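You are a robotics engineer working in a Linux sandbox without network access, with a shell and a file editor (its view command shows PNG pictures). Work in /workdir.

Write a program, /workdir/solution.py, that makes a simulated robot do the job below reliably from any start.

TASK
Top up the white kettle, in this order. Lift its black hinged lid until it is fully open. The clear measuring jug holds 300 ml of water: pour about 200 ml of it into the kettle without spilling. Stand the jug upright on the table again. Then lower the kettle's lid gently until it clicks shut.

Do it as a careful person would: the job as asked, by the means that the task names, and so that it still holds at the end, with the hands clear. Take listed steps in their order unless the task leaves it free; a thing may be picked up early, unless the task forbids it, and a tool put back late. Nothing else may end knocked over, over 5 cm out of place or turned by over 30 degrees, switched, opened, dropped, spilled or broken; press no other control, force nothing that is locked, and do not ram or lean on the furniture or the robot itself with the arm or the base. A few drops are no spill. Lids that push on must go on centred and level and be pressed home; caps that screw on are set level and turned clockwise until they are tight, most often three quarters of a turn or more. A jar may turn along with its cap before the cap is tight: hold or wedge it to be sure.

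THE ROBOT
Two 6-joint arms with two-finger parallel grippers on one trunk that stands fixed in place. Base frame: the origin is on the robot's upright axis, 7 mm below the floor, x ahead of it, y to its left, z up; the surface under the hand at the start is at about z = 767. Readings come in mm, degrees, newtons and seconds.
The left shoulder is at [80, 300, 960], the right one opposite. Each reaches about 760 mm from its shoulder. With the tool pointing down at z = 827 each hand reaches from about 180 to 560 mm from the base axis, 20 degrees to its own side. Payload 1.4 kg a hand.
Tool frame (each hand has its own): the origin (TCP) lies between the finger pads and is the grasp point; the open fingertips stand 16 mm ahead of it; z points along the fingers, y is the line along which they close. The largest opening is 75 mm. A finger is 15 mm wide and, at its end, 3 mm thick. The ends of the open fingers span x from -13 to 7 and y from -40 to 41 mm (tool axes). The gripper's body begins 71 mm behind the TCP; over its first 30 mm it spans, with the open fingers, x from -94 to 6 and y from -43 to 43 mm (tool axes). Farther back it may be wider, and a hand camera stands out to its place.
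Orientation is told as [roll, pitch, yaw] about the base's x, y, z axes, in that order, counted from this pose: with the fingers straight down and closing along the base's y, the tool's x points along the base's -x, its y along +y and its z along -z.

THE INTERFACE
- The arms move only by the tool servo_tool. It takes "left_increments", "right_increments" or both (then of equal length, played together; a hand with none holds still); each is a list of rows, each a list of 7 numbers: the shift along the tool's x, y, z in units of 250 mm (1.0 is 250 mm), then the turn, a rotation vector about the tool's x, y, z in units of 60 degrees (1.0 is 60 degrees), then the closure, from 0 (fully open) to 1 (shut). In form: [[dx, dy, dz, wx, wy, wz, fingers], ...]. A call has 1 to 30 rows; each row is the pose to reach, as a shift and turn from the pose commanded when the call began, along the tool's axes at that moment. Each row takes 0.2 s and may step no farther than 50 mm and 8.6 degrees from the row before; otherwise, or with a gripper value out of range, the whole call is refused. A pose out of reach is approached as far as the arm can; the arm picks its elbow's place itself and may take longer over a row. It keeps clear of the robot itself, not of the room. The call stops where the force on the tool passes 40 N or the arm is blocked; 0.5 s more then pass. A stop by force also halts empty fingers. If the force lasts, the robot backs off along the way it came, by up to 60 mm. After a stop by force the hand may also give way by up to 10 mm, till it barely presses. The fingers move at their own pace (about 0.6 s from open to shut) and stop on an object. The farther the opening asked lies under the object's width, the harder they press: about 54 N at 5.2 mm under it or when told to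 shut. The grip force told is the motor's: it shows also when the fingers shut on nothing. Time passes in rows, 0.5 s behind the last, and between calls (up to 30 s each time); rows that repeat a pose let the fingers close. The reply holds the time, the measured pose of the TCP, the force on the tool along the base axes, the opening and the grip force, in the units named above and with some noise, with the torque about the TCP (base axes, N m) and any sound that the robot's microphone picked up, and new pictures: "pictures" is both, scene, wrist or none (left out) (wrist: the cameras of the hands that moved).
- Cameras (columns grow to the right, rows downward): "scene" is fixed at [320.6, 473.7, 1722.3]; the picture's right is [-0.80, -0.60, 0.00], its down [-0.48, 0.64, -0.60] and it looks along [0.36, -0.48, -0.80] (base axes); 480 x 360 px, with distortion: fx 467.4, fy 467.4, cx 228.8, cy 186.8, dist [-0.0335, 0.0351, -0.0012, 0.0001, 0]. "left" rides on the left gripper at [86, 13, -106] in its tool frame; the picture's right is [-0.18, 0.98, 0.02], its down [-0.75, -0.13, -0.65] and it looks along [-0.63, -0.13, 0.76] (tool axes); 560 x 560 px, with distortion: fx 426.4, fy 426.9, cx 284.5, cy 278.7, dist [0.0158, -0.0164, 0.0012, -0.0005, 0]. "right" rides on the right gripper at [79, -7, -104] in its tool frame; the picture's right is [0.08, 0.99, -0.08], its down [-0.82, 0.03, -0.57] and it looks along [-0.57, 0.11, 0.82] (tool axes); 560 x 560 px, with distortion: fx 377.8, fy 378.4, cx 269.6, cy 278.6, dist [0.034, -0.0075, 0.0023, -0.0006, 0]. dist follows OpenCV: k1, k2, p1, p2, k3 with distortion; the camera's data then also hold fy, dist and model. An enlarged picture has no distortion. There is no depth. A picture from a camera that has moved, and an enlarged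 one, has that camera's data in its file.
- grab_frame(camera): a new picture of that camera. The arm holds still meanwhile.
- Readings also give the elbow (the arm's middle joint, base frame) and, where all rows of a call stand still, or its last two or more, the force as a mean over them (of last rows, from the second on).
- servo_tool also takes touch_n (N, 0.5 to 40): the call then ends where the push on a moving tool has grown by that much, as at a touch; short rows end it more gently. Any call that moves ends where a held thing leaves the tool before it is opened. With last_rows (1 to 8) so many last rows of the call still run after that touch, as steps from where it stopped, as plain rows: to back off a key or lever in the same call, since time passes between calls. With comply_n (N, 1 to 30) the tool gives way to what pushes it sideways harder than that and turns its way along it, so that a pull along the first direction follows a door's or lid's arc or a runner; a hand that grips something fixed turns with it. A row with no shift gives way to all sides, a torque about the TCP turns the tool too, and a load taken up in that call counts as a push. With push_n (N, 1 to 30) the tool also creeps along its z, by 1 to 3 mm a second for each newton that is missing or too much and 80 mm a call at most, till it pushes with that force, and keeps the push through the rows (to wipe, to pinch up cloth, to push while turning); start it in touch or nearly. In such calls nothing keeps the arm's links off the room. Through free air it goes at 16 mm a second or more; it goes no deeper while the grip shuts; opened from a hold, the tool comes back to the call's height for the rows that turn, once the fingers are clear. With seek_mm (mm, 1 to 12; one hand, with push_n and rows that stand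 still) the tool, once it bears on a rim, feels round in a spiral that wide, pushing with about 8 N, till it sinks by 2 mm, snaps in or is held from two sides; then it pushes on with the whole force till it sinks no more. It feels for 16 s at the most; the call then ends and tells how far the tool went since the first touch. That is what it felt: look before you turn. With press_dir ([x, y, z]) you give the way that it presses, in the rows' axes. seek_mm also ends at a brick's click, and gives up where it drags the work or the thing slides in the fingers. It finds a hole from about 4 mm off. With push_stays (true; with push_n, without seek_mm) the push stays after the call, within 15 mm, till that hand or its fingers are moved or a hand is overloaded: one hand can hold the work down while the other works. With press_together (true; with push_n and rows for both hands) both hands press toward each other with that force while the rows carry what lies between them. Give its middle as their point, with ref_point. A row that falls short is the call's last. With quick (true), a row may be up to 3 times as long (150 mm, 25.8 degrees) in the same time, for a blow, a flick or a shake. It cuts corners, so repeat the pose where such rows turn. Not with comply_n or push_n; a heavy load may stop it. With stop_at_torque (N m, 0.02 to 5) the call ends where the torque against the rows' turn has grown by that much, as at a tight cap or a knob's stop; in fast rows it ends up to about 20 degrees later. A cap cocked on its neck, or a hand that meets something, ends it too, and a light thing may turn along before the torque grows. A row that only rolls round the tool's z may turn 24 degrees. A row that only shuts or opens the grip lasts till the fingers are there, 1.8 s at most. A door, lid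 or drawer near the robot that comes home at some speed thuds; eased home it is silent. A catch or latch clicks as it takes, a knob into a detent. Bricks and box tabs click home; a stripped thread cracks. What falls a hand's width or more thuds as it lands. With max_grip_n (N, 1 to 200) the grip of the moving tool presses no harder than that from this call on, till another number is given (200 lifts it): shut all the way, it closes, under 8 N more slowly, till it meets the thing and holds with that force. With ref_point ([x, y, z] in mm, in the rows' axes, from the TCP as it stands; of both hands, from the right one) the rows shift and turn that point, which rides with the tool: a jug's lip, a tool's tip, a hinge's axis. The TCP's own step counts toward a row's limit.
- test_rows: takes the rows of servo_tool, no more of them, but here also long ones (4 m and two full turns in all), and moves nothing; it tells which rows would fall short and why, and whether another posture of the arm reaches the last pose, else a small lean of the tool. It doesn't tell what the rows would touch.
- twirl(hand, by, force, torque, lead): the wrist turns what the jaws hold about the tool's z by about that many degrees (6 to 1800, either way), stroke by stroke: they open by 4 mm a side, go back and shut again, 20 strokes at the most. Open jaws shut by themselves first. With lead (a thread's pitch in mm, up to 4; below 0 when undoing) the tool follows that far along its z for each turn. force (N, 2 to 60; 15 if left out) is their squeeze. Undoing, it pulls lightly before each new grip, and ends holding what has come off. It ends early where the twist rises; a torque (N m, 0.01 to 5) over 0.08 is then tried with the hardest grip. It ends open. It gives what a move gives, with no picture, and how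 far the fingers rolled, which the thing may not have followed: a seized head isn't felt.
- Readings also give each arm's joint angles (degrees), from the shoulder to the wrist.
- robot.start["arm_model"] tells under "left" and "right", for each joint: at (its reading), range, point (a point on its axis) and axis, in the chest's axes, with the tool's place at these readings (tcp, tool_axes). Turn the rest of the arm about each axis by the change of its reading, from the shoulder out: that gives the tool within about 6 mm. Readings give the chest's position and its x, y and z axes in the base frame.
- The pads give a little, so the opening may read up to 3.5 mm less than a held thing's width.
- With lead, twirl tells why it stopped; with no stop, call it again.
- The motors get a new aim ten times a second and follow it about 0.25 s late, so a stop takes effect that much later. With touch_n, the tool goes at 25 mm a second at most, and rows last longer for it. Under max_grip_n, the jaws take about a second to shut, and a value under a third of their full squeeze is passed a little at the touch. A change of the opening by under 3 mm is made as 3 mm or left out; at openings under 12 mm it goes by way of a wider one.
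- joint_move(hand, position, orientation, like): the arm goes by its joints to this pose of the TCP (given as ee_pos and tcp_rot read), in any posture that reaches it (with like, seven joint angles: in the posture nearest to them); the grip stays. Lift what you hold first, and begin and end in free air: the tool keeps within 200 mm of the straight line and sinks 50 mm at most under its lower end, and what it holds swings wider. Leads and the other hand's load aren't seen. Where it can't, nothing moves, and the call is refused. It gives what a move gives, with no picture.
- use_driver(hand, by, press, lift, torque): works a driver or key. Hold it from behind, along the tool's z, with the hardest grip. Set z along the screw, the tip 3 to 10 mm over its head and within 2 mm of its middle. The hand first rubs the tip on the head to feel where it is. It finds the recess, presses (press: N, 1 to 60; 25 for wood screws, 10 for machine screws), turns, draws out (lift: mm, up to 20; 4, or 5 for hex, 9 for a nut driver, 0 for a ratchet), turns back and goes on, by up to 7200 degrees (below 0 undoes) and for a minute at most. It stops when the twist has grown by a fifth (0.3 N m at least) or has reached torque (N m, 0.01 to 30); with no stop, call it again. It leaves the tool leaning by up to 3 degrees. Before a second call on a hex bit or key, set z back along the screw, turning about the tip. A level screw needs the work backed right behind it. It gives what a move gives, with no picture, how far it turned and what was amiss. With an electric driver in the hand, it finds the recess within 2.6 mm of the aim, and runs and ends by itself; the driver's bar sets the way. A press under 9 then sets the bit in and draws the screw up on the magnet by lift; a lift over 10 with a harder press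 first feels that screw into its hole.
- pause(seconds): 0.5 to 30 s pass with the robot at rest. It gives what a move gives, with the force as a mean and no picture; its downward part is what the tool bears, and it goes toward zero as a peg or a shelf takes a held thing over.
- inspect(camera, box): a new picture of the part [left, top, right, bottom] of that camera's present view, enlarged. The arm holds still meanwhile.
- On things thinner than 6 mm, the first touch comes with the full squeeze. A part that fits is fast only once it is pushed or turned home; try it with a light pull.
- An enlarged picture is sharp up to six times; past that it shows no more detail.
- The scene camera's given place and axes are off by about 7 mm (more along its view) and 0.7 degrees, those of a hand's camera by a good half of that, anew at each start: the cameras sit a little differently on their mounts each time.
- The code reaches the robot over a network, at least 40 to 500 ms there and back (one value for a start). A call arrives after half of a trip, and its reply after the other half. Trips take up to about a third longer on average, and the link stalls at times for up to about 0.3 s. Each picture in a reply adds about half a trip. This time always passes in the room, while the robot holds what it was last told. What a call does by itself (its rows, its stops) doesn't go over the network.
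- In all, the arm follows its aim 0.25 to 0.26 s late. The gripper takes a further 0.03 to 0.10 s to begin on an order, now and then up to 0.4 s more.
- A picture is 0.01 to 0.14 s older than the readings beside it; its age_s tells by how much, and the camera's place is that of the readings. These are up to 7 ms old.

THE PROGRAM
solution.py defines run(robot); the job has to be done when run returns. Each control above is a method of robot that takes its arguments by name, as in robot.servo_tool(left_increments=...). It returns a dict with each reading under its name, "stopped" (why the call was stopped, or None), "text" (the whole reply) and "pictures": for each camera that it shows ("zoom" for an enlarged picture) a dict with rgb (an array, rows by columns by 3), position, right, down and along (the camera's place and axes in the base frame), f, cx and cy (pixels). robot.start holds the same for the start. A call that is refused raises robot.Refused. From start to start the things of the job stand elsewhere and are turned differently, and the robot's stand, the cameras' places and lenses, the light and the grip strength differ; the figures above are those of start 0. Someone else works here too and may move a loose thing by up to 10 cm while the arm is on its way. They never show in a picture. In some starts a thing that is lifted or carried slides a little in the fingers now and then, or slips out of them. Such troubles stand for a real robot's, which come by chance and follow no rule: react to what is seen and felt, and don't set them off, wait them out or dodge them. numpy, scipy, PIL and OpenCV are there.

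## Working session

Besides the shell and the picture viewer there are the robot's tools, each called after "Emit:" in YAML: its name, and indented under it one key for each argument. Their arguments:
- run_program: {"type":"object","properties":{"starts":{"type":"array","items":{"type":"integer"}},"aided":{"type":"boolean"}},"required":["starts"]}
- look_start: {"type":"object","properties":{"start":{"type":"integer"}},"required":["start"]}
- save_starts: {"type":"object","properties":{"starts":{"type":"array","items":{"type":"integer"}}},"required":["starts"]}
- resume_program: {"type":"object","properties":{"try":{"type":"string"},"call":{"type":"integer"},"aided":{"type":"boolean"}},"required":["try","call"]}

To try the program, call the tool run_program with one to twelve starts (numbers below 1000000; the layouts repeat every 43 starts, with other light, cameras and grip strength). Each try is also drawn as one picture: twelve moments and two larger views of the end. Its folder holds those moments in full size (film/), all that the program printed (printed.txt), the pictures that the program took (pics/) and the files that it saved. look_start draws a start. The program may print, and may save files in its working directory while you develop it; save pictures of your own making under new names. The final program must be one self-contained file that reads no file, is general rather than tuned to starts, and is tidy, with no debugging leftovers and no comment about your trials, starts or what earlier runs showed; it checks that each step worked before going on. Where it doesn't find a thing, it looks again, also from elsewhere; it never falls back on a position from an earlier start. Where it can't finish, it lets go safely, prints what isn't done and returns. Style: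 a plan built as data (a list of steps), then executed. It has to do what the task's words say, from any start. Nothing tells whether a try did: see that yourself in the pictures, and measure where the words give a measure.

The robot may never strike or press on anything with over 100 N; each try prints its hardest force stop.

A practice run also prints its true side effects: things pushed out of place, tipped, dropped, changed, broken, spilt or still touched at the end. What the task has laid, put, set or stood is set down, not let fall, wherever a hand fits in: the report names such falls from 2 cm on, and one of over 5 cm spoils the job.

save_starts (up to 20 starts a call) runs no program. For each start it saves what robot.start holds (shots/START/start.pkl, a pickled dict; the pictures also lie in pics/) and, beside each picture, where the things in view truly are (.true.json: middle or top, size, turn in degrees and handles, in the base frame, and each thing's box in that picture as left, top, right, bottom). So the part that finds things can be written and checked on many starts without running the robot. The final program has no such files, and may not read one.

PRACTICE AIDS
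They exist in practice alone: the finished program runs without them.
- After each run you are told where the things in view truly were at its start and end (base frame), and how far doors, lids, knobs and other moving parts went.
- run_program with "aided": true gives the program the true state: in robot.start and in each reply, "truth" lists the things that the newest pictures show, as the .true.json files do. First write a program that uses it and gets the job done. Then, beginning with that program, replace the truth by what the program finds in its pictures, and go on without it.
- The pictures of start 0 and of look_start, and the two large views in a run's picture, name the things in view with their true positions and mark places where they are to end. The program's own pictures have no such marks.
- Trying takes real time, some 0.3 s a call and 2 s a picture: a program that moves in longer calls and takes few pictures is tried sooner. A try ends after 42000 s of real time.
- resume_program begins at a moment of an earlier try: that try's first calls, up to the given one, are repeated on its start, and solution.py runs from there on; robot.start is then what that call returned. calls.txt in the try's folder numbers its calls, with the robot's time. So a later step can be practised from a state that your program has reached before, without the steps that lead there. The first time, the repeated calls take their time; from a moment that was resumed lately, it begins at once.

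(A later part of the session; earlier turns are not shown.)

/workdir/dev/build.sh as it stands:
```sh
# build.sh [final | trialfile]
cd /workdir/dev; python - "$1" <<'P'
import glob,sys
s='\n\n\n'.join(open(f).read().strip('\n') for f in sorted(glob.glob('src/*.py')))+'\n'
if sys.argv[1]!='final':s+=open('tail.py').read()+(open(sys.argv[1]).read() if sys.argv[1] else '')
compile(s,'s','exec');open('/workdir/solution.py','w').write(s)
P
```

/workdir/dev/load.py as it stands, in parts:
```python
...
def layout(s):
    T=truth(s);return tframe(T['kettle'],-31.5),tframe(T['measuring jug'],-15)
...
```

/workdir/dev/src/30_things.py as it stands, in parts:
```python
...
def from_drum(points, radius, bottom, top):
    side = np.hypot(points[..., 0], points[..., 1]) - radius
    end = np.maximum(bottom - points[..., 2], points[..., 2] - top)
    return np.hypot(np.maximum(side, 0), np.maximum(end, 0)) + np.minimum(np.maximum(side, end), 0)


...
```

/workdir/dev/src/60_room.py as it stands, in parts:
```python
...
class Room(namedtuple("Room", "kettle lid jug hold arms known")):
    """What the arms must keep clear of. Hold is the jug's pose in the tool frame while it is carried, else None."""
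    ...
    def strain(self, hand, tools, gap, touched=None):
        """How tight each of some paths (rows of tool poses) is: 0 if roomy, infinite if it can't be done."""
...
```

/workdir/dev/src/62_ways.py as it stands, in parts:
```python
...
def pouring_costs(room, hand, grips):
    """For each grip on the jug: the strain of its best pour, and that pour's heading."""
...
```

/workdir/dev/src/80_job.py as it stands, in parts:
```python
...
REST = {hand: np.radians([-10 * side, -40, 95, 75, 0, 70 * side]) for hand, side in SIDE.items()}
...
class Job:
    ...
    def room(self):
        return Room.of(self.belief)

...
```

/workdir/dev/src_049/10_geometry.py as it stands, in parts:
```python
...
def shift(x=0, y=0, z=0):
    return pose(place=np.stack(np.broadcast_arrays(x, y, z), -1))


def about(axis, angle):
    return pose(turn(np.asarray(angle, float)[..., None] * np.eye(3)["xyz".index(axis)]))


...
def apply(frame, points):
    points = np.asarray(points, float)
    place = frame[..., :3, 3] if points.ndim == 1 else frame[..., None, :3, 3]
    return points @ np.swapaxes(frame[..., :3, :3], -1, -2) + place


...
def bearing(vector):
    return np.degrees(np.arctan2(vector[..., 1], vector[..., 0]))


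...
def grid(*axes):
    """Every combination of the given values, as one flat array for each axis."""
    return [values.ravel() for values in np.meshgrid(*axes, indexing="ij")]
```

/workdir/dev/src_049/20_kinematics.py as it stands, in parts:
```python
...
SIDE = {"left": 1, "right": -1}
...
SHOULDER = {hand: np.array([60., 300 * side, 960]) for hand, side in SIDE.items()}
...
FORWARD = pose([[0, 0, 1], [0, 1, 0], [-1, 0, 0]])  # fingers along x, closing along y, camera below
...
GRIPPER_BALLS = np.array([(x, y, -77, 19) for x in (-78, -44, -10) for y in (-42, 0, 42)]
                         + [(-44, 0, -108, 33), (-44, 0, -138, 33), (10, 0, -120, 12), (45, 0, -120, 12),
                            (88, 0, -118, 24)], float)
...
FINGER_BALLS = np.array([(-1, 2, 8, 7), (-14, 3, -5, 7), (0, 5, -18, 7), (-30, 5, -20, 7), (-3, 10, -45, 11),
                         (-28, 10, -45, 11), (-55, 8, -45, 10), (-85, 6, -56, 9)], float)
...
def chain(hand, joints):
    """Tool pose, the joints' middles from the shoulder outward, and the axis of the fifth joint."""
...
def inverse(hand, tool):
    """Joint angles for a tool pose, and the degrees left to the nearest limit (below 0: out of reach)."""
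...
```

View /workdir/runs/053_start353265/film.png

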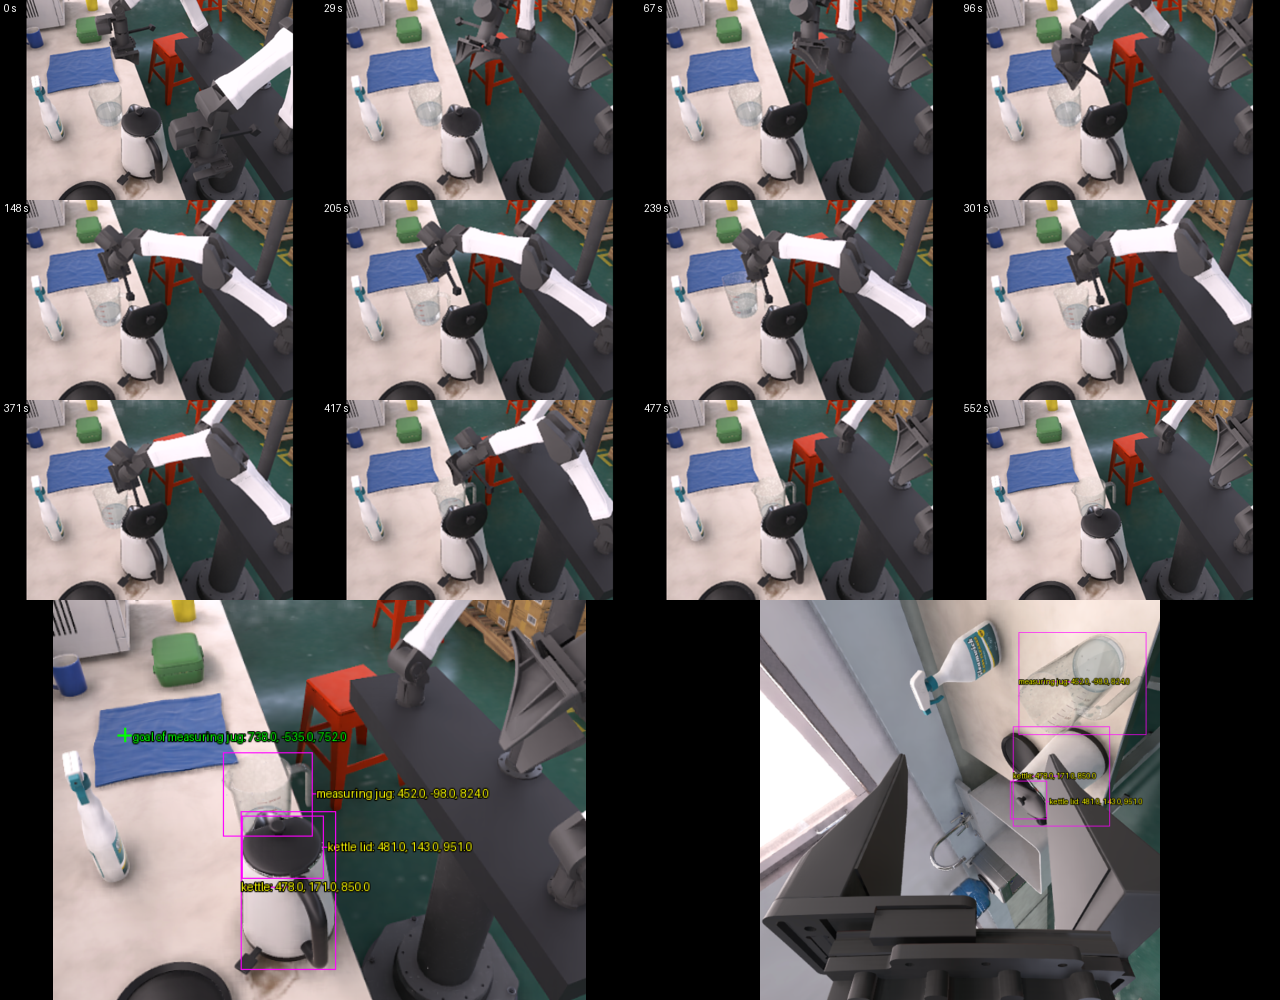

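```bash
cd /workdir/dev && cat show.py ed.py both.sh load.py; ls /workdir/runs/053_start353265/pics | grep -v json | tr '\n' ' '
```

```text
import cv2,numpy as np,sys,glob
d,cols,w=sys.argv[1],int(sys.argv[2]),int(sys.argv[3]);ims=[]
for n in sys.argv[4:]:
    f=glob.glob(f'/workdir/runs/{d}/pics/{int(n):03d}_*.png')[0]
    im=cv2.imread(f);k=w/max(im.shape);im=cv2.resize(im,None,fx=k,fy=k,interpolation=cv2.INTER_AREA);o=np.zeros((w,w,3),'u1');o[:im.shape[0],:im.shape[1]]=im[:w,:w];cv2.putText(o,n,(3,14),0,.5,(0,255,255));ims.append(o)
ims+=[ims[0]*0]*(-len(ims)%cols)
cv2.imwrite('/workdir/dev/a.png',np.vstack([np.hstack(ims[i:i+cols]) for i in range(0,len(ims),cols)]))
"""usage: python ed.py <<'E'  with blocks: @@ file / old / == / new"""
import sys,glob,re
for blk in re.split(r'^@@ ',sys.stdin.read(),flags=re.M)[1:]:
    head,body=blk.split('\n',1);f,*fn=head.split();p,=glob.glob(f'/workdir/dev/src/{f}*');s=open(p).read()
    if fn:  # replace a whole def/class by name
        m,=re.finditer(r'^( *)(?:def|class) '+fn[0]+r'\b',s,flags=re.M);e=re.compile(r'\n+(?= {0,%d}[^ \n])|\n*\Z'%len(m[1])).search(s,m.end())
        body=body.rstrip('\n');s=s[:m.start()]+body+s[e.start() if body else e.end():]
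    else:
        old,new=re.split(r'\n==\n?',body,maxsplit=1);new=new[:-1] if new.endswith('\n') else new
        if s.count(old)!=1:print('FAILED',s.count(old),f,old[:70]);continue
        s=s.replace(old,new)
    open(p,'w').write(s)
cd /workdir/dev; X="$(cat carry_probe.txt; echo "$1")"; export X; OMP_NUM_THREADS=1 python smoke.py 0 $(seq 0 21) > s1.txt 2>&1 & OMP_NUM_THREADS=1 python smoke.py 0 $(seq 22 42) > s2.txt 2>&1; wait; cat s1.txt s2.txt | cut -c1-420
import glob,json,pickle,sys,time
for _f in sorted(glob.glob('/workdir/dev/src/*.py')): exec(compile(open(_f).read(),_f,'exec'))
np.set_printoptions(precision=1,suppress=True,linewidth=170)
def truth(s):
    T={}
    for f in glob.glob(f'/workdir/shots/{s}/**/*.true.json',recursive=True):
        d=json.load(open(f));d=d['things'] if isinstance(d,dict) and 'things' in d else d
        for t in d:T[t['name']]=t
    return T
def tframe(t,off): return shift(*t['centre'][:2],t['foot_top_z'][0])@about('z',t['yaw'])@shift(off)
def layout(s):
    T=truth(s);return tframe(T['kettle'],-31.5),tframe(T['measuring jug'],-15)
def shot(s): return pickle.load(open(f'/workdir/shots/{s}/start.pkl','rb'))
def load(path):
    f=open(path+'/log.pkl','rb');o=[]
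    while True:
        try:o.append(pickle.load(f))
        except (EOFError,pickle.UnpicklingError):return o
def sheet(ims,cols,path='/workdir/dev/a.png'):
    ims=list(ims)+[ims[0]*0]*(-len(ims)%cols);cv2.imwrite(path,np.vstack([np.hstack(ims[i:i+cols]) for i in range(0,len(ims),cols)])[...,::-1])
def rpose(r,h): return pose(Rotation.from_euler('xyz',r[h+'_tcp_rot'],degrees=True).as_matrix()@np.diag([-1.,1,-1]),r[h+'_ee_pos'])
def draw(view,outline,faint,size=400,crop=True):
    P=view.pixels(outline[:,:2]);ok=view.holds(P.mean(1));p=P[ok].reshape(-1,2)
    lo,hi=(p.min(0)-8,p.max(0)+8) if crop and len(p) else (np.zeros(2),view.size)
    k=size/(hi-lo).max();o=(lo+hi)/2-size/k/2
    im=cv2.warpAffine(view.rgb,np.array([[k,0,-k*o[0]],[0,k,-k*o[1]]]),(size,size),flags=cv2.INTER_CUBIC)
    if not len(p):return im
    n,off,cl=view.edges_near(outline,4,faint);q=(cl*np.exp(-.5*off**2)).max(1)
    for (a,b),m in zip((P[ok]-o)*k,q[ok]):
        a,b=a*.7+b*.3,a*.3+b*.7;cv2.line(im,tuple((a*8).astype(int)),tuple((b*8).astype(int)),(0,255,0) if m>.4 else (255,0,0),1,cv2.LINE_AA,3)
    return im
def replay(L):
    cmd={h:rpose(L[0][2],h) for h in SIDE}
    for n,(k,a,r) in enumerate(L):
        for h in SIDE:
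            if k=='servo_tool' and h+'_increments' in a:
                rows=cmd[h]@nudge(np.array(a[h+'_increments'])[:,:6]*[250,250,250,60,60,60]);cmd[h]=rpose(r,h) if r['stopped'] else rows[-1]
                yield n,h,np.degrees(inverse(h,rows)[0]),np.degrees(inverse(h,rpose(r,h))[0]),r
000_left.png 000_right.png 000_scene.png 010_scene.png 011_zoom.png 012_scene.png 013_zoom.png 016_zoom.png 017_right.png 020_zoom.png 021_right.png 023_zoom.png 024_right.png 027_zoom.png 028_right.png 041_right.png 042_zoom.png 045_scene.png 047_zoom.png 048_right.png 052_zoom.png 053_right.png 055_zoom.png 056_right.png 058_zoom.png 060_right.png 066_right.png 067_zoom.png 070_right.png 071_zoom.png 081_zoom.png 082_right.png 086_zoom.png 087_left.png 090_zoom.png 091_left.png 093_zoom.png 094_left.png 097_zoom.png 098_left.png 105_left.png 106_zoom.png 107_zoom.png 111_left.png 112_zoom.png 113_zoom.png 114_left.png 117_left.png 118_left.png 119_zoom.png 120_scene.png 123_left.png 124_zoom.png 135_scene.png 136_zoom.png 137_scene.png 138_zoom.png 140_left.png 141_zoom.png 144_zoom.png 145_left.png 147_zoom.png 148_left.png 154_left.png 155_zoom.png 156_zoom.png 161_left.png 162_zoom.png 163_zoom.png 164_left.png 165_scene.png 167_left.png 168_zoom.png 177_scene.png 178_zoom.png 179_scene.png 180_zoom.png 182_left.png 183_zoom.png 185_zoom.png 186_left.png 189_zoom.png 190_left.png 194_left.png 195_zoom.png 196_zoom.png 200_left.png 201_zoom.png 202_zoom.png 203_left.png 204_scene.png 206_left.png 207_zoom.png 216_scene.png 217_zoom.png 218_scene.png 219_zoom.png 221_left.png 222_zoom.png 224_zoom.png 225_left.png 227_zoom.png 228_left.png 233_left.png 234_zoom.png 235_zoom.png 242_scene.png 243_zoom.png 244_scene.png 245_zoom.png 246_zoom.png 247_zoom.png 249_left.png 250_zoom.png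 252_zoom.png 253_left.png 255_zoom.png 256_left.png 261_left.png 262_zoom.png 263_zoom.png 266_left.png 267_zoom.png 268_zoom.png 269_left.png 271_left.png 272_left.png 273_zoom.png 278_left.png 279_zoom.png 282_scene.png 284_left.png 285_zoom.png 293_left.png 294_zoom.png 298_zoom.png 299_right.png 301_zoom.png 302_right.png 314_right.png 315_zoom.png 318_zoom.png 319_left.png 321_zoom.png 322_left.png 335_left.png 336_zoom.png 
```

```bash
cd /workdir/runs && for d in $(ls | grep -E '^0(0[4-9]|1[0-9])_' | awk -F_ '!s[$1]++'); do echo "== $d $(wc -l < $d/solution.py)"; grep -n -i "handle" $d/solution.py | cut -c1-140 | head -4; done 2>/dev/null | head -70; ls /workdir/dev/exp
```

```text
== 004_start3 16
== 005_start3 13
== 006_start20 113
== 007_start0 120
== 008_start20 255
126:    C+=[(c,1,'handle') for c in tube(xz,_ht,_hw,eye)]
149:    C+=[(c,0,'handle') for c in tube(xz,_ht,_hw,eye,1.5)]
== 009_start20 266
126:    C+=[(c,1,'handle') for c in tube(xz,_ht,_hw,eye)]
149:    C+=[(c,0,'handle') for c in tube(xz,_ht,_hw,eye,1.5)]
== 010_start24 241
136:    C+=[(c,1,'handle') for c in tube(xz,_ht,_hw,eye)]
159:    C+=[(c,0,'handle') for c in tube(xz,_ht,_hw,eye,1.5)]
== 011_start20 241
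136:    C+=[(c,1,'handle') for c in tube(xz,_ht,_hw,eye)]
159:    C+=[(c,0,'handle') for c in tube(xz,_ht,_hw,eye,1.5)]
== 012_start20 246
136:    C+=[(c,1,'handle') for c in tube(xz,_ht,_hw,eye)]
159:    C+=[(c,0,'handle') for c in tube(xz,_ht,_hw,eye,1.5)]
== 013_start10 261
136:    C+=[(c,1,'handle') for c in tube(xz,_ht,_hw,eye)]
159:    C+=[(c,0,'handle') for c in tube(xz,_ht,_hw,eye,1.5)]
== 014_start31 250
136:    C+=[(c,1,'handle') for c in tube(xz,_ht,_hw,eye)]
159:    C+=[(c,0,'handle') for c in tube(xz,_ht,_hw,eye,1.5)]
== 015_start31 252
136:    C+=[(c,1,'handle') for c in tube(xz,_ht,_hw,eye)]
159:    C+=[(c,0,'handle') for c in tube(xz,_ht,_hw,eye,1.5)]
== 016_start31 259
136:    C+=[(c,1,'handle') for c in tube(xz,_ht,_hw,eye)]
159:    C+=[(c,0,'handle') for c in tube(xz,_ht,_hw,eye,1.5)]
== 017_start31 273
136:    C+=[(c,1,'handle') for c in tube(xz,_ht,_hw,eye)]
159:    C+=[(c,0,'handle') for c in tube(xz,_ht,_hw,eye,1.5)]
== 018_start16 1314
178:# Each has its frame on the table under its axis, with x toward its handle.
276:def handle(corners, rounding, thick, wide, eye, tint=ANY):
325:    grip = handle([(68, 176.9), (120.5, 180.5), (128.6, 43.9), (80, 33.5)], 31.0, 10.9, 11.3, eye, DARK)
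350:    grip = handle([(61, 131.4), (97.4, 132.3), (93.9, 34)], 20.7, 4.7, 11.3, eye)
== 019_start39 1463
178:# Each has its frame on the table under its axis, with x toward its handle.
302:def handle(corners, rounding, thick, wide, eye, tint=ANY):
361:    grip = handle([(68, 176.3), (120.6, 180.8), (128.6, 44.0), (80, 33.7)], 31.4, 10.8, 11.3, eye, DARK)
387:    grip = handle([(61, 131.4), (97.4, 132.3), (93.9, 34)], 20.7, 4.7, 11.3, eye)
base.py
common.py
cov.py
e1.py
e2.py
e3.py
e4.py
e5.py
e6.py
e7.py
e8.py
e9.py
grip.py
lay.py
rect.py
shape.py
stiff.py
t.py
unwrap.py
vis.py
```

```bash
cd /workdir/dev && cat > t30.py <<'E'
import load as M
from load import *
def on_handle(side,slope,flip,z=100,deep=30):
    return shift(96,0,z)@about('y',2)@about('z',90*side)@about('y',slope)@FORWARD@about('z',90+90*flip)@shift(0,0,deep)
S,SL,FL=grid([1,-1],[10,20,30,45,60],[1,-1])
G=on_handle(S,SL,FL)
print(G[0].round(2))
for s in range(43):
    K,J=layout(s);room=Room(K,82,J,None,{h:chain(h,REST[h]) for h in SIDE},True)
    o=[]
    for h in SIDE:
        c,hd=pouring_costs(room,h,G)
        paths=np.stack([J@G,shift(z=42)@J@G,J@shift(y=-60*S)@G],1)
        p=room.strain(h,paths,25,'jug')
        i=(c+p).argmin();j=c.argmin()
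        o.append('%s pour %.1f(%d,%d,%d) n%d pick %.1f both %.1f(%d,%d,%d)'%(h[0],c.min(),S[j],SL[j],FL[j],(c<3).sum(),p.min(),(c+p)[i],S[i],SL[i],FL[i]))
    print(s,*o,sep=' | ')
E
python t30.py; python - <<'E'
import json,glob
for f in glob.glob('/workdir/shots/0/**/*scene*.true.json',recursive=True):print(open(f).read()[:1500].replace('\n','').replace('  ',''))
E
```

```text
[[ 0.   1.  -0.  95.8]
 [ 0.2 -0.   1.  29.5]
 [ 1.  -0.  -0.2 94.8]
 [ 0.   0.   0.   1. ]]
0 | l pour 0.0(-1,10,-1) n6 pick inf both inf(1,10,1) | r pour inf(1,10,1) n0 pick inf both inf(1,10,1)
1 | l pour 0.1(-1,10,-1) n8 pick inf both inf(1,10,1) | r pour inf(1,10,1) n0 pick inf both inf(1,10,1)
2 | l pour 0.0(1,10,-1) n8 pick inf both inf(1,10,1) | r pour 0.0(-1,10,-1) n3 pick inf both inf(1,10,1)
3 | l pour 0.0(-1,10,-1) n7 pick inf both inf(1,10,1) | r pour 0.0(-1,10,-1) n2 pick 4.0 both inf(1,10,1)
4 | l pour 0.0(-1,10,-1) n5 pick inf both inf(1,10,1) | r pour inf(1,10,1) n0 pick inf both inf(1,10,1)
5 | l pour 0.0(-1,10,-1) n5 pick inf both inf(1,10,1) | r pour inf(1,10,1) n0 pick inf both inf(1,10,1)
6 | l pour 0.0(1,10,-1) n4 pick inf both inf(1,10,1) | r pour inf(1,10,1) n0 pick inf both inf(1,10,1)
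7 | l pour 0.6(1,10,-1) n6 pick inf both inf(1,10,1) | r pour inf(1,10,1) n0 pick inf both inf(1,10,1)
8 | l pour 0.0(1,10,-1) n5 pick inf both inf(1,10,1) | r pour 0.0(1,10,-1) n4 pick inf both inf(1,10,1)
9 | l pour 0.0(1,10,-1) n4 pick inf both inf(1,10,1) | r pour inf(1,10,1) n0 pick inf both inf(1,10,1)
10 | l pour 0.0(1,10,-1) n5 pick inf both inf(1,10,1) | r pour 0.0(1,10,-1) n5 pick inf both inf(1,10,1)
11 | l pour 0.0(1,10,-1) n4 pick inf both inf(1,10,1) | r pour 0.0(1,10,-1) n10 pick inf both inf(1,10,1)
12 | l pour 0.0(-1,10,-1) n9 pick inf both inf(1,10,1) | r pour 0.0(-1,10,-1) n3 pick inf both inf(1,10,1)
13 | l pour 0.0(-1,10,-1) n5 pick inf both inf(1,10,1) | r pour inf(1,10,1) n0 pick inf both inf(1,10,1)
14 | l pour 0.0(-1,10,-1) n5 pick inf both inf(1,10,1) | r pour inf(1,10,1) n0 pick inf both inf(1,10,1)
15 | l pour 0.0(1,10,-1) n3 pick inf both inf(1,10,1) | r pour 0.2(1,10,-1) n1 pick inf both inf(1,10,1)
16 | l pour 0.1(1,10,-1) n3 pick inf both inf(1,10,1) | r pour 0.0(1,10,-1) n2 pick inf both inf(1,10,1)
17 | l pour 0.0(1,10,-1) n5 pick inf both inf(1,10,1) | r pour inf(1,10,1) n0 pick inf both inf(1,10,1)
18 | l pour 0.0(1,10,-1) n4 pick inf both inf(1,10,1) | r pour 0.0(1,10,-1) n3 pick inf both inf(1,10,1)
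19 | l pour 0.0(1,10,-1) n7 pick inf both inf(1,10,1) | r pour 0.0(-1,10,-1) n7 pick inf both inf(1,10,1)
20 | l pour 0.0(1,10,-1) n5 pick inf both inf(1,10,1) | r pour 0.0(1,10,-1) n5 pick inf both inf(1,10,1)
21 | l pour 0.0(-1,10,-1) n6 pick inf both inf(1,10,1) | r pour 0.1(-1,10,-1) n2 pick inf both inf(1,10,1)
22 | l pour 0.0(1,10,-1) n5 pick inf both inf(1,10,1) | r pour 0.0(1,10,-1) n8 pick inf both inf(1,10,1)
23 | l pour 0.0(1,10,-1) n2 pick inf both inf(1,10,1) | r pour 0.0(1,10,-1) n7 pick inf both inf(1,10,1)
24 | l pour 2.0(-1,20,-1) n3 pick inf both inf(1,10,1) | r pour 1.7(1,10,-1) n1 pick inf both inf(1,10,1)
25 | l pour 0.0(1,10,-1) n7 pick inf both inf(1,10,1) | r pour 0.0(-1,10,-1) n9 pick inf both inf(1,10,1)
26 | l pour 0.0(-1,10,-1) n5 pick inf both inf(1,10,1) | r pour inf(1,10,1) n0 pick inf both inf(1,10,1)
27 | l pour 0.0(1,10,-1) n9 pick inf both inf(1,10,1) | r pour 0.0(-1,10,-1) n5 pick inf both inf(1,10,1)
28 | l pour 0.1(-1,10,-1) n7 pick inf both inf(1,10,1) | r pour inf(1,10,1) n0 pick inf both inf(1,10,1)
29 | l pour 0.0(-1,10,-1) n9 pick inf both inf(1,10,1) | r pour 0.0(-1,10,-1) n2 pick inf both inf(1,10,1)
30 | l pour 0.0(1,10,-1) n5 pick inf both inf(1,10,1) | r pour 0.0(1,10,-1) n5 pick inf both inf(1,10,1)
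31 | l pour 0.0(1,10,-1) n9 pick inf both inf(1,10,1) | r pour 0.0(-1,10,-1) n3 pick inf both inf(1,10,1)
32 | l pour 0.0(-1,10,-1) n10 pick inf both inf(1,10,1) | r pour 0.0(-1,10,-1) n3 pick inf both inf(1,10,1)
33 | l pour 0.0(1,10,-1) n10 pick inf both inf(1,10,1) | r pour 0.0(-1,10,-1) n3 pick inf both inf(1,10,1)
34 | l pour 0.9(-1,30,-1) n5 pick inf both inf(1,10,1) | r pour inf(1,10,1) n0 pick inf both inf(1,10,1)
35 | l pour inf(1,10,1) n0 pick inf both inf(1,10,1) | r pour 0.1(-1,10,-1) n3 pick 3.9 both inf(1,10,1)
36 | l pour 0.0(1,10,-1) n4 pick inf both inf(1,10,1) | r pour 0.0(1,10,-1) n4 pick 3.5 both inf(1,10,1)
37 | l pour 0.0(1,10,-1) n5 pick inf both inf(1,10,1) | r pour inf(1,10,1) n0 pick inf both inf(1,10,1)
38 | l pour 0.0(-1,10,-1) n10 pick inf both inf(1,10,1) | r pour 0.6(-1,10,-1) n1 pick inf both inf(1,10,1)
39 | l pour 0.0(1,10,-1) n8 pick inf both inf(1,10,1) | r pour inf(1,10,1) n0 pick inf both inf(1,10,1)
40 | l pour 0.0(1,10,-1) n10 pick inf both inf(1,10,1) | r pour 0.0(-1,10,-1) n4 pick inf both inf(1,10,1)
41 | l pour 0.6(-1,20,-1) n7 pick inf both inf(1,10,1) | r pour inf(1,10,1) n0 pick inf both inf(1,10,1)
42 | l pour 0.0(1,10,-1) n5 pick inf both inf(1,10,1) | r pour 0.0(1,10,-1) n4 pick inf both inf(1,10,1)
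{"time_s": 0.0, "things": [{"name": "kettle lid", "centre": [698.0, 213.0, 965.0], "handles": [[684.0, 222.0, 989.0]], "moves": "turns", "axis": [0.53, 0.85, 0.0], "pivot": [747.0, 182.0, 965.0], "now": -0.0, "shut_open": [0.0, 82.0], "box": [121, 212, 185, 269]}, {"name": "measuring jug", "centre": [737.0, -100.0, 839.0], "size": [173.0, 120.0, 145.0], "yaw": -86.0, "tilt": 0, "foot_top_z": [767.0, 912.0], "handles": [[743.0, -180.0, 846.0]], "box": [206, 129, 259, 206]}, {"name": "kettle", "centre": [722.0, 198.0, 865.0], "size": [219.0, 156.0, 196.0], "yaw": -32.0, "tilt": 0, "foot_top_z": [767.0, 962.0], "handles": [[801.0, 148.0, 880.0]], "box": [121, 197, 202, 322]}, {"name": "tea table top", "top": [693.0, -575.0, 767.0], "size": [670.0, 1940.0], "yaw": -4.0}, {"name": "microfibre cloth", "centre": [596.0, -529.0, 770.0], "corners": [[766.0, -380.0, 770.0], [444.0, -347.0, 770.0], [418.0, -670.0, 772.0], [739.0, -703.0, 770.0]], "top_z": 773.0, "own_corners": [[444.0, -347.0, 770.0], [418.0, -670.0, 772.0], [739.0, -703.0, 770.0], [766.0, -380.0, 770.0]], "lies_open": 1.0, "box": [287, 59, 444, 177]}, {"name": "kettle switch", "centre": [691.0, 103.0, 789.0], "handles": [[690.0, 98.0, 793.0]], "moves": "turns", "axis": [1.0, -0.04, 0.0], "pivot": [692.0, 142.0, 789.0], "now": -0.0, "shut_open": [0.0, 14.0], "box": [191, 240, 208, 256]}]}
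```

```bash
cd /workdir/dev && cat > t31.py <<'E'
import load as M
from load import *
def on_handle(side,slope,flip,z=104,deep=20):
    return shift(96,0,z)@about('y',2)@about('z',90*side)@about('y',slope)@FORWARD@about('z',90+90*flip)@shift(0,0,deep)
S,SL,FL=grid([1,-1],[10,20,30,45,60],[-1])
G=on_handle(S,SL,FL)
# clearance of the hand to jug and table for each grip
f=FINGER_BALLS+[0,12,0,0];loc=np.vstack([np.stack([f,f*[1,-1,1,1]],1).reshape(-1,4),GRIPPER_BALLS])
for g,sl in zip(G[:5],SL):
    p=apply(g,loc[:,:3]);print(sl,'table',(p[:,2]-loc[:,3]).min().round(),'body',(from_drum(p,55,0,145)-loc[:,3]).round())
for s in range(43):
    K,J=layout(s);room=Room(K,82,J,None,{h:chain(h,REST[h]) for h in SIDE},True)
    o=[]
    for h in SIDE:
        c,hd=pouring_costs(room,h,G)
        paths=np.stack([J@G,shift(z=42)@J@G,J@G@shift(z=-55)],1)
        sp=inverse(h,paths)[1].min(1)
        o.append('%s d%.0f '%(h[0],norm(J[:2,3]-SHOULDER[h][:2]))+''.join('#' if a<5 and b>4 else 'p' if a<5 else 'k' if b>4 else '.' for a,b in zip(c,sp)))
    print(s,J[:2,3].round(),'%.0f'%bearing(J[:3,0]),*o,sep=' | ')
E
python t31.py
```

```text
10 table 10.0 body [24. 51. 21. 51. 17. 51. 18. 52. 12. 55. 12. 55. 20. 56. 48. 71. 83. 51. 31. 75. 37.  4. 75. 37.  3. 40. 61. 72. 76. 67.]
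20 table 31.0 body [24. 51. 21. 51. 17. 51. 19. 52. 12. 54. 11. 54. 21. 56. 49. 71. 83. 51. 35. 73. 35.  6. 74. 35.  0. 38. 59. 70. 78. 75.]
30 table 53.0 body [23. 50. 22. 51. 17. 51. 19. 53. 11. 54. 10. 54. 21. 56. 49. 71. 83. 52. 38. 72. 35.  9. 72. 33. -3. 38. 59. 67. 79. 81.]
45 table 77.0 body [22. 49. 22. 51. 17. 51. 21. 54. 10. 54.  9. 53. 20. 57. 47. 71. 83. 52. 37. 72. 34. 13. 70. 30. -6. 39. 61. 62. 74. 84.]
60 table 73.0 body [21. 48. 21. 51. 17. 51. 22. 54.  9. 53. 10. 54. 22. 58. 45. 72. 83. 51. 32. 72. 34. 13. 68. 28. -4. 39. 63. 60. 69. 80.]
0 | [736. -85.] | -86 | l d778 ppp..ppp.. | r d709 kkk.......
1 | [607. -92.] | -127 | l d673 ###..ppppp | r d585 #kkkk.....
2 | [ 530. -193.] | 174 | l d681 ###p.pppp. | r d482 p....p##kk
3 | [478. -67.] | -173 | l d556 ###kkpppp. | r d478 .....##kkk
4 | [541. -38.] | 149 | l d588 ....kppppp | r d548 .....kkkkk
5 | [550. -29.] | 167 | l d590 kkkkkppppp | r d559 .....kkkkk
6 | [565. -87.] | 85 | l d636 pppp.kkkk. | r d548 .....kkkk.
7 | [753. -82.] | 33 | l d792 ppp..ppp.. | r d727 ..........
8 | [ 590. -276.] | 63 | l d783 ppppp..... | r d531 pppp.#kkk.
9 | [724. -79.] | -99 | l d765 pppp...... | r d700 #kk.......
10 | [ 529. -279.] | 59 | l d745 pppppkk... | r d470 pppppkkkkk
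11 | [ 271. -476.] | 50 | l d805 pppp...... | r d275 ppppppp###
12 | [434. -77.] | -50 | l d531 pppp.ppppp | r d436 kkkkkppp..
13 | [740. -78.] | 117 | l d778 .....ppppp | r d715 .....kk...
14 | [ 522. -106.] | -5 | l d615 .....ppppp | r d501 k.........
15 | [ 558. -222.] | -12 | l d722 ppp....... | r d504 pp........
16 | [359. -96.] | 31 | l d496 pppp.kkkkk | r d362 pp..k.....
17 | [ 581. -199.] | 155 | l d721 ppppp..... | r d530 p....kkkkk
18 | [ 561. -166.] | -164 | l d684 ###pp..... | r d519 pppkk...kk
19 | [ 585. -191.] | 88 | l d719 ppppp##k.. | r d537 ppp..####k
20 | [ 558. -101.] | 95 | l d640 pppppkkkk. | r d537 pppp.##kkk
21 | [717.   1.] | 61 | l d722 .....#pppp | r d722 .....pp...
22 | [ 525. -191.] | 38 | l d677 pppppkk... | r d478 pppp.##pp.
23 | [ 344. -292.] | 157 | l d656 ###k...... | r d284 pppp.pp#kk
24 | [ 615. -157.] | 124 | l d720 pp...ppp.. | r d573 p....kkkkk
25 | [ 617. -180.] | 94 | l d735 ppppp#k... | r d570 pppp.####p
26 | [ 553. -176.] | 179 | l d685 kkk..ppppp | r d508 ......kkkk
27 | [ 576. -174.] | 124 | l d701 ppppppppp. | r d531 pp...####k
28 | [578. -35.] | 93 | l d617 ppp..##### | r d582 .....kkk..
29 | [621. -72.] | -6 | l d673 pppp.ppppp | r d605 .....pp...
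30 | [ 556. -239.] | 141 | l d733 ppppp..... | r d499 ppp..##kkk
31 | [618. -29.] | -168 | l d647 ####ppppp. | r d620 p....p#kkk
32 | [ 529. -215.] | 6 | l d696 pppppppppp | r d477 .....ppp..
33 | [ 508. -157.] | -128 | l d640 ###ppppppp | r d470 #kkkkpp...
34 | [494.  31.] | -46 | l d510 pp...ppp.. | r d545 kkkkk.....
35 | [ 500. -604.] | 158 | l d1005 .......... | r d535 .kkkkppp..
36 | [ 500. -261.] | 163 | l d713 ##pp...... | r d442 pppp.pkkkk
37 | [ 647. -139.] | 165 | l d733 ppppp..... | r d609 p....kkkkk
38 | [ 746. -126.] | 102 | l d807 pppppppppp | r d708 .....#k...
39 | [ 604. -166.] | -30 | l d716 pppp.pppp. | r d560 kk........
40 | [ 309. -131.] | 73 | l d498 ppppp##### | r d300 .....####k
41 | [ 606. -159.] | 48 | l d713 ppp..#ppp. | r d564 .....k....
42 | [548.  -6.] | -161 | l d576 #####..... | r d570 pp...p#kkk
```

```bash
cd /workdir/runs && grep -H "left the tool\|doesn't show in the hand" */printed.txt | sed 's/printed.txt:pour, and stand the jug//; s/; the commanded pose is now the measured one//' | cut -c1-150; ls -d 0[2-5]*_start* | wc -l
```

```text
022_start2/: the right arm stopped: stopped in row 7 (right hand): the held thing left the tool
022_start5/: the left arm stopped: stopped in row 7 (left hand): the held thing left the tool
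027_start4/: the jug doesn't show in the hand
029_start7/: the right arm stopped: stopped in row 7 (right hand): the held thing left the tool
029_start7/: the right arm stopped: stopped in row 9 (right hand): the held thing left the tool
030_start14/: the left arm stopped: stopped in row 10 (left hand): the held thing left the tool
030_start50/: the right arm stopped: stopped in row 14 (right hand): the held thing left the tool
034_start74/: the left arm stopped: stopped in row 13 (left hand): the held thing left the tool
035_start677150/: the left arm stopped: stopped in row 10 (left hand): the held thing left the tool
035_start677150/: the left arm stopped: stopped in row 5 (left hand): the held thing left the tool
035_start729328/: the jug doesn't show in the hand
035_start729328/: the jug doesn't show in the hand
036_start729328/: the jug doesn't show in the hand
036_start729328/: the jug doesn't show in the hand
036_start729328/: the jug doesn't show in the hand
036_start729328/: the jug doesn't show in the hand
045_start343749/: the left arm stopped: stopped in row 10 (left hand): the held thing left the tool
049_start205664/: the right arm stopped: stopped in row 13 (right hand): the held thing left the tool
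049_start205664/: the right arm stopped: stopped in row 13 (right hand): the held thing left the tool
049_start273161/: the right arm stopped: stopped in row 10 (right hand): the held thing left the tool
049_start653546/: the right arm stopped: stopped in row 7 (right hand): the held thing left the tool
052_start856688/: the left arm stopped: stopped in row 12 (left hand): the held thing left the tool
053_start156978/: the left arm stopped: stopped in row 7 (left hand): the held thing left the tool
053_start353265/: the left arm stopped: stopped in row 18 (left hand): the held thing left the tool
053_start440609/: the left arm stopped: stopped in row 12 (left hand): the held thing left the tool
187
```

```bash
cd /workdir/runs/053_start156978 && cat printed.txt | cut -c1-170; ls pics | grep -v json | tr '\n' ' ' | cut -c1-900
```

```text
pour, and stand the jug: the left arm stopped: stopped in row 7 (left hand): the held thing left the tool; the commanded pose is now the measured one
pour, and stand the jug: the jug is nowhere to be seen
pour, and stand the jug: the jug is nowhere to be seen
pour, and stand the jug: the jug is nowhere to be seen
pour, and stand the jug: the jug is nowhere to be seen
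pour, and stand the jug: the jug is nowhere to be seen
Not done: pour, and stand the jug; lower the lid; click the lid shut; leave the kettle turned as it was; take the hands clear
000_left.png 000_right.png 000_scene.png 011_scene.png 012_zoom.png 013_scene.png 014_zoom.png 017_zoom.png 018_left.png 021_zoom.png 022_left.png 024_zoom.png 025_left.png 028_zoom.png 029_left.png 040_zoom.png 041_left.png 044_zoom.png 045_left.png 048_zoom.png 049_left.png 051_zoom.png 052_left.png 062_left.png 064_zoom.png 067_scene.png 069_zoom.png 071_right.png 074_zoom.png 075_right.png 077_zoom.png 078_right.png 081_zoom.png 082_right.png 087_right.png 088_zoom.png 090_right.png 091_zoom.png 101_zoom.png 102_right.png 106_zoom.png 107_left.png 109_zoom.png 110_left.png 115_left.png 116_zoom.png 117_zoom.png 124_scene.png 125_zoom.png 126_scene.png 127_zoom.png 128_zoom.png 129_zoom.png 130_zoom.png 132_left.png 133_zoom.png 134_zoom.png 136_zoom.png 137_zoom.png 138_scene.png 139_zoom.png 140_zoom.png 141_zoom.png 142_zoom.png 145_right.png 146_zoom.png 148_zoom.png 149_zoom.png 
```

```bash
cd /workdir/dev && bash build.sh && cat lg.sh
```

```text
# lg.sh RUN [from [to]] 
awk -v a=${2:-0} -v b=${3:-9999} '{if(match($0,/^\[[0-9]+\]/))n=substr($0,2,RLENGTH-2)+0} n>=a&&n<=b' /workdir/runs/$1/log.txt | grep -v ">> " | sed -E "s/\.0\b//g; s/([0-9])\.( |\])/\1\2/g; s/  */ /g; s/\[ /[/g; s/ \]/]/g; s/-0\b([^.])/0\1/g; s/\b0\././g; s/^\[([0-9]+)\]/\1/; s/ miss//; s/ see//; s/kettle /K /; s/ t[0-9]+ / /; s/ gap / g/" | cut -c1-${W:-190}
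```

Emit:
run_program:
  starts: [353265]
  aided: true

```text
start 353265: the program ran to its end; ended at 288 s after 149 calls; force stops 0; side effects: none; picture: runs/054_start353265/film.png
truly, at the start (base frame, mm): kettle lid middle [479.0, 139.0, 951.0], turned to -0.0 degrees (shut 0.0, open 82.0); measuring jug middle [557.0, -86.0, 824.0], turned 95.0 degrees; kettle middle [476.0, 167.0, 850.0], turned 96.0 degrees; tea table top top [738.0, -535.0, 752.0], turned -2.0 degrees; kettle switch middle [570.0, 201.0, 774.0], turned to -0.0 degrees (shut 0.0, open 14.0); microfibre cloth middle [640.0, -493.0, 755.0], its own corners [[479.0, -320.0, 756.0], [468.0, -643.0, 757.0], [791.0, -660.0, 755.0], [802.0, -337.0, 755.0]], 100% lying open; kettle base middle [693.0, 260.0, 763.0], turned -100.0 degrees; spray bottle middle [768.0, -89.0, 881.0], turned -82.0 degrees
truly, at the end (base frame, mm): kettle lid middle [481.0, 145.0, 951.0], turned to -0.0 degrees (shut 0.0, open 82.0); measuring jug middle [550.0, -94.0, 824.0], turned 153.0 degrees; kettle middle [478.0, 173.0, 850.0], turned 98.0 degrees; tea table top top [738.0, -535.0, 752.0], turned -2.0 degrees
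truly, parts that move: kettle lid turns from 0 (shut) to 82 (open) degrees: -0 at the start, -0 to 82 on the way, -0 at the end; kettle switch turns from 0 (shut) to 14 (open) degrees: -0 at the start, -0 to -0 on the way, 0 at the end; spray bottle trigger turns from 0 (shut) to 20 (open) degrees: -0 at the start, -0 to -0 on the way, -0 at the end
Poured 205 of 286 ml; the jug stands and the lid is shut.
```

```bash
cd /workdir/dev && bash build.sh final && bash lg.sh 054_start353265 72 115 | head -70; python show.py 053_start353265 4 400 261 266 272 278 262 267 273 279
```

```text
72 jug left ok .42/86 .42/87 [-.2 -1.7 .6 .3 .2 0 -.2] -> [557.8 -106.5 154.8] 40.9
73 l [506 -130 918] [2.8 -.9 4.3] [.1 0 -.5 -.3 0 -.1] g41.1 lid 82
74 jug scene ok .49/92 .47/89 [-.1 .1 .4 -.1 -.2 0 -.1] -> [557.8 -106.5 154.8] 40.9
75 jug left NO .35/21 .34/20 [1.4 1.4 -.6 -.1 .1 .4 0] -> [557.8 -106.5 154.8] 40.9
76 l [506 -130 876] [-.9 1.1 -4.8] [.1 .6 -.4 .5 -.1 -.2] g41.1 lid 82
77 l [506 -130 876] [.5 -.9 -3.6] [0 .6 -.4 -.2 -.3 -.3] g41.1 lid 82
79 l [507 -129 911] [1.4 2.5 1] [.2 -.5 .7 -.3 .1 .3] g7.9 TILT .3 1
81 jug left ok .35/22 .28/19 [-2.9 2.6 2.1 .8 1.3 -4.9 0] -> [.2 -2.8 1.1 1.3 .3 -4.9] tilt 1.5
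81 jug scene ok .44/59 [-1.6 -.3 -.5 -.4 .7 -.2 0] -> [.5 -2.9 .8 1.4 .5 -4.9] tilt 1.9
81 << take_jug cpu7 k [481 141 752] 98 m [565 -105 792] 149 1 lid 82 tab 754.7
82 K scene ok .52/152 .52/152 [-.1 0 -.1 -.3 .4 .1 -.6] -> [479.5 137.4 98.1] 82.2
82 WAY the kettle's mouth .5 left [-40]
82 WAY the kettle's side 0 left [array([418., -72., 948])]
83 l [418 -72 948] [-1.2 -.9 2.2] [-.1 0 -.5 .5 -.2 -.2] g7.9 TILT .3 1
84 l [433 -47 1030] [0 -1.1 -.2] [0 .3 -.4 .2 -.2 -.5] g7 TILT 35.4 33
86 jug left NO .23/13 .20/13 [-3.6 .4 .2 1.4 1.3 -1 0] -> [.5 -2.9 .8 1.4 .5 -4.9] tilt 35.4
86 jug scene ok .36/44 .39/49 [-3.5 1.3 -.2 .7 2.3 -1.2 0] -> [.6 -3.4 .6 3.5 .7 -5.7] tilt 33.4
87 K scene ok .53/156 .53/155 [0 0 .1 -.3 .4 .1 -.4] -> [479.3 137.5 98.1] 82
88 K left NO .44/22 .46/23 [1.1 -.2 .5 0 .8 .4 0] -> [479.3 137.5 98.1] 82
89 l [467 7 1057] [-.5 .3 2] [-.1 .1 -.7 .5 .2 0] g7 TILT 50.5 50
90 K left NO .30/17 .32/18 [.8 1.5 -.4 0 .3 .4 0] -> [479.3 137.5 98.1] 82
92 jug left ok .31/19 .30/20 [-1.7 -.6 .6 .4 .2 -.7 0] -> [-.1 -3.5 1 3.8 .7 -6.3] tilt 50.2
92 jug scene ok .34/44 [3.4 1.1 -.5 -.1 -.1 -.6 0] -> [.2 -3.7 .8 3.8 .8 -6.4] tilt 50.4
93 l [467 7 1057] [-.1 -.2 2] [0 .4 -1.2 .8 -.1 0] g7 TILT 50.8 51
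93 << aim_jug cpu6 k [481 141 752] 98 m [432 27 903] -123 51 lid 82 tab 754.3
94 l [482 31 1070] [1.1 2.5 -6.2] [.1 .2 .4 .1 1.1 .4] g7 TILT 70.9 71
96 jug left ok .33/20 .31/18 [-.9 -.6 .3 .1 0 -.5 0] -> [-.1 -3.8 .9 3.8 .8 -6.7] tilt 70.9
96 jug scene ok .24/17 [1.7 2.1 .2 .4 .1 .1 0] -> [.1 -3.9 .8 4 .8 -6.7] tilt 70.9
97 l [485 35 1071] [.5 1 -1.8] [0 -.2 .4 -.2 .6 .1] g7 TILT 74.8 75
98 l [434 -47 1029] [.7 -1 -6.3] [-.1 .8 -.1 0 .3 -.3] g6.8 TILT 34.6 35
98 << pour cpu1 k [481 141 752] 98 m [406 -16 866] -122 35 lid 82 tab 754
99 WAY the table 1.4 left [array([557., -106., 155])]
100 l [509 -132 907] [-1.3 1 -5.4] [0 .2 .5 0 -.2 .2] g5.5 TILT .7 2
102 jug left ok .42/26 .41/25 [1.6 -.3 .2 -.5 -.8 -1 0] -> [-.5 -3.4 1 7.1 -.2 -9.5] tilt 2.9
102 jug scene ok .52/74 [-1.5 .2 -1.5 -.5 .1 -.3 0] -> [-.5 -2.9 .6 7 -.1 -9.6] tilt 2.7
103 l [508 -131 883] [-.3 1 2.5] [.1 -.6 .7 -.1 -.3 -.1] g5.5 TILT .3 0
104 l [508 -131 861] [.9 -1.4 8] [0 -.3 -.9 .6 0 -.2] g5.5 TILT .6 1
105 l [508 -131 864] [.2 -1.2 3.5] [0 -.2 -.2 0 -.2 -.2] g5.5 TILT .4 1
106 l [508 -132 868] [-1.2 .4 .5] [0 -.1 0 .3 .1 -.3] g5.5 TILT .4 0
108 l [507 -132 891] [-.7 -.9 .9] [-.1 .9 -2.1 1.2 0 -.1] g39.6 lid 82
108 << stand_jug cpu2 k [481 141 752] 98 m [564 -101 752] 155 lid 82 tab 753.9
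109 l [509 -40 950] [-2.3 2.9 -6] [.1 -.1 1.1 0 -.2 .1] g73.7 lid 82
111 jug left ok .44/89 .43/88 [-3.8 -7 1.1 0 .2 -.9 -.6] -> [559.3 -103.4 154] 15
111 jug scene ok .51/97 .50/94 [-.6 1.4 .2 .1 -.2 -.4 -.1] -> [559.2 -104.4 153.7] 14.9
111 WAY the lid .8 right [-35, 1, 35]
112 l [255 308 1186] [-2.5 1.4 -.1] [.4 -.5 .1 .3 -.2 .5] g73.7 lid 82
113 r [319 52 1042] [.3 .7 .5] [0 .1 -.1 0 .1 .1] g72.6 lid 82
114 K scene ok .52/154 .53/155 [0 -.1 .2 -.3 .5 .1 -.3] -> [478.6 138.1 98.1] 81.9
115 K right ok .63/151 .63/152 [2 .7 -.4 .8 .5 -.1 .6] -> [478.6 138.5 98.1] 82.1
```

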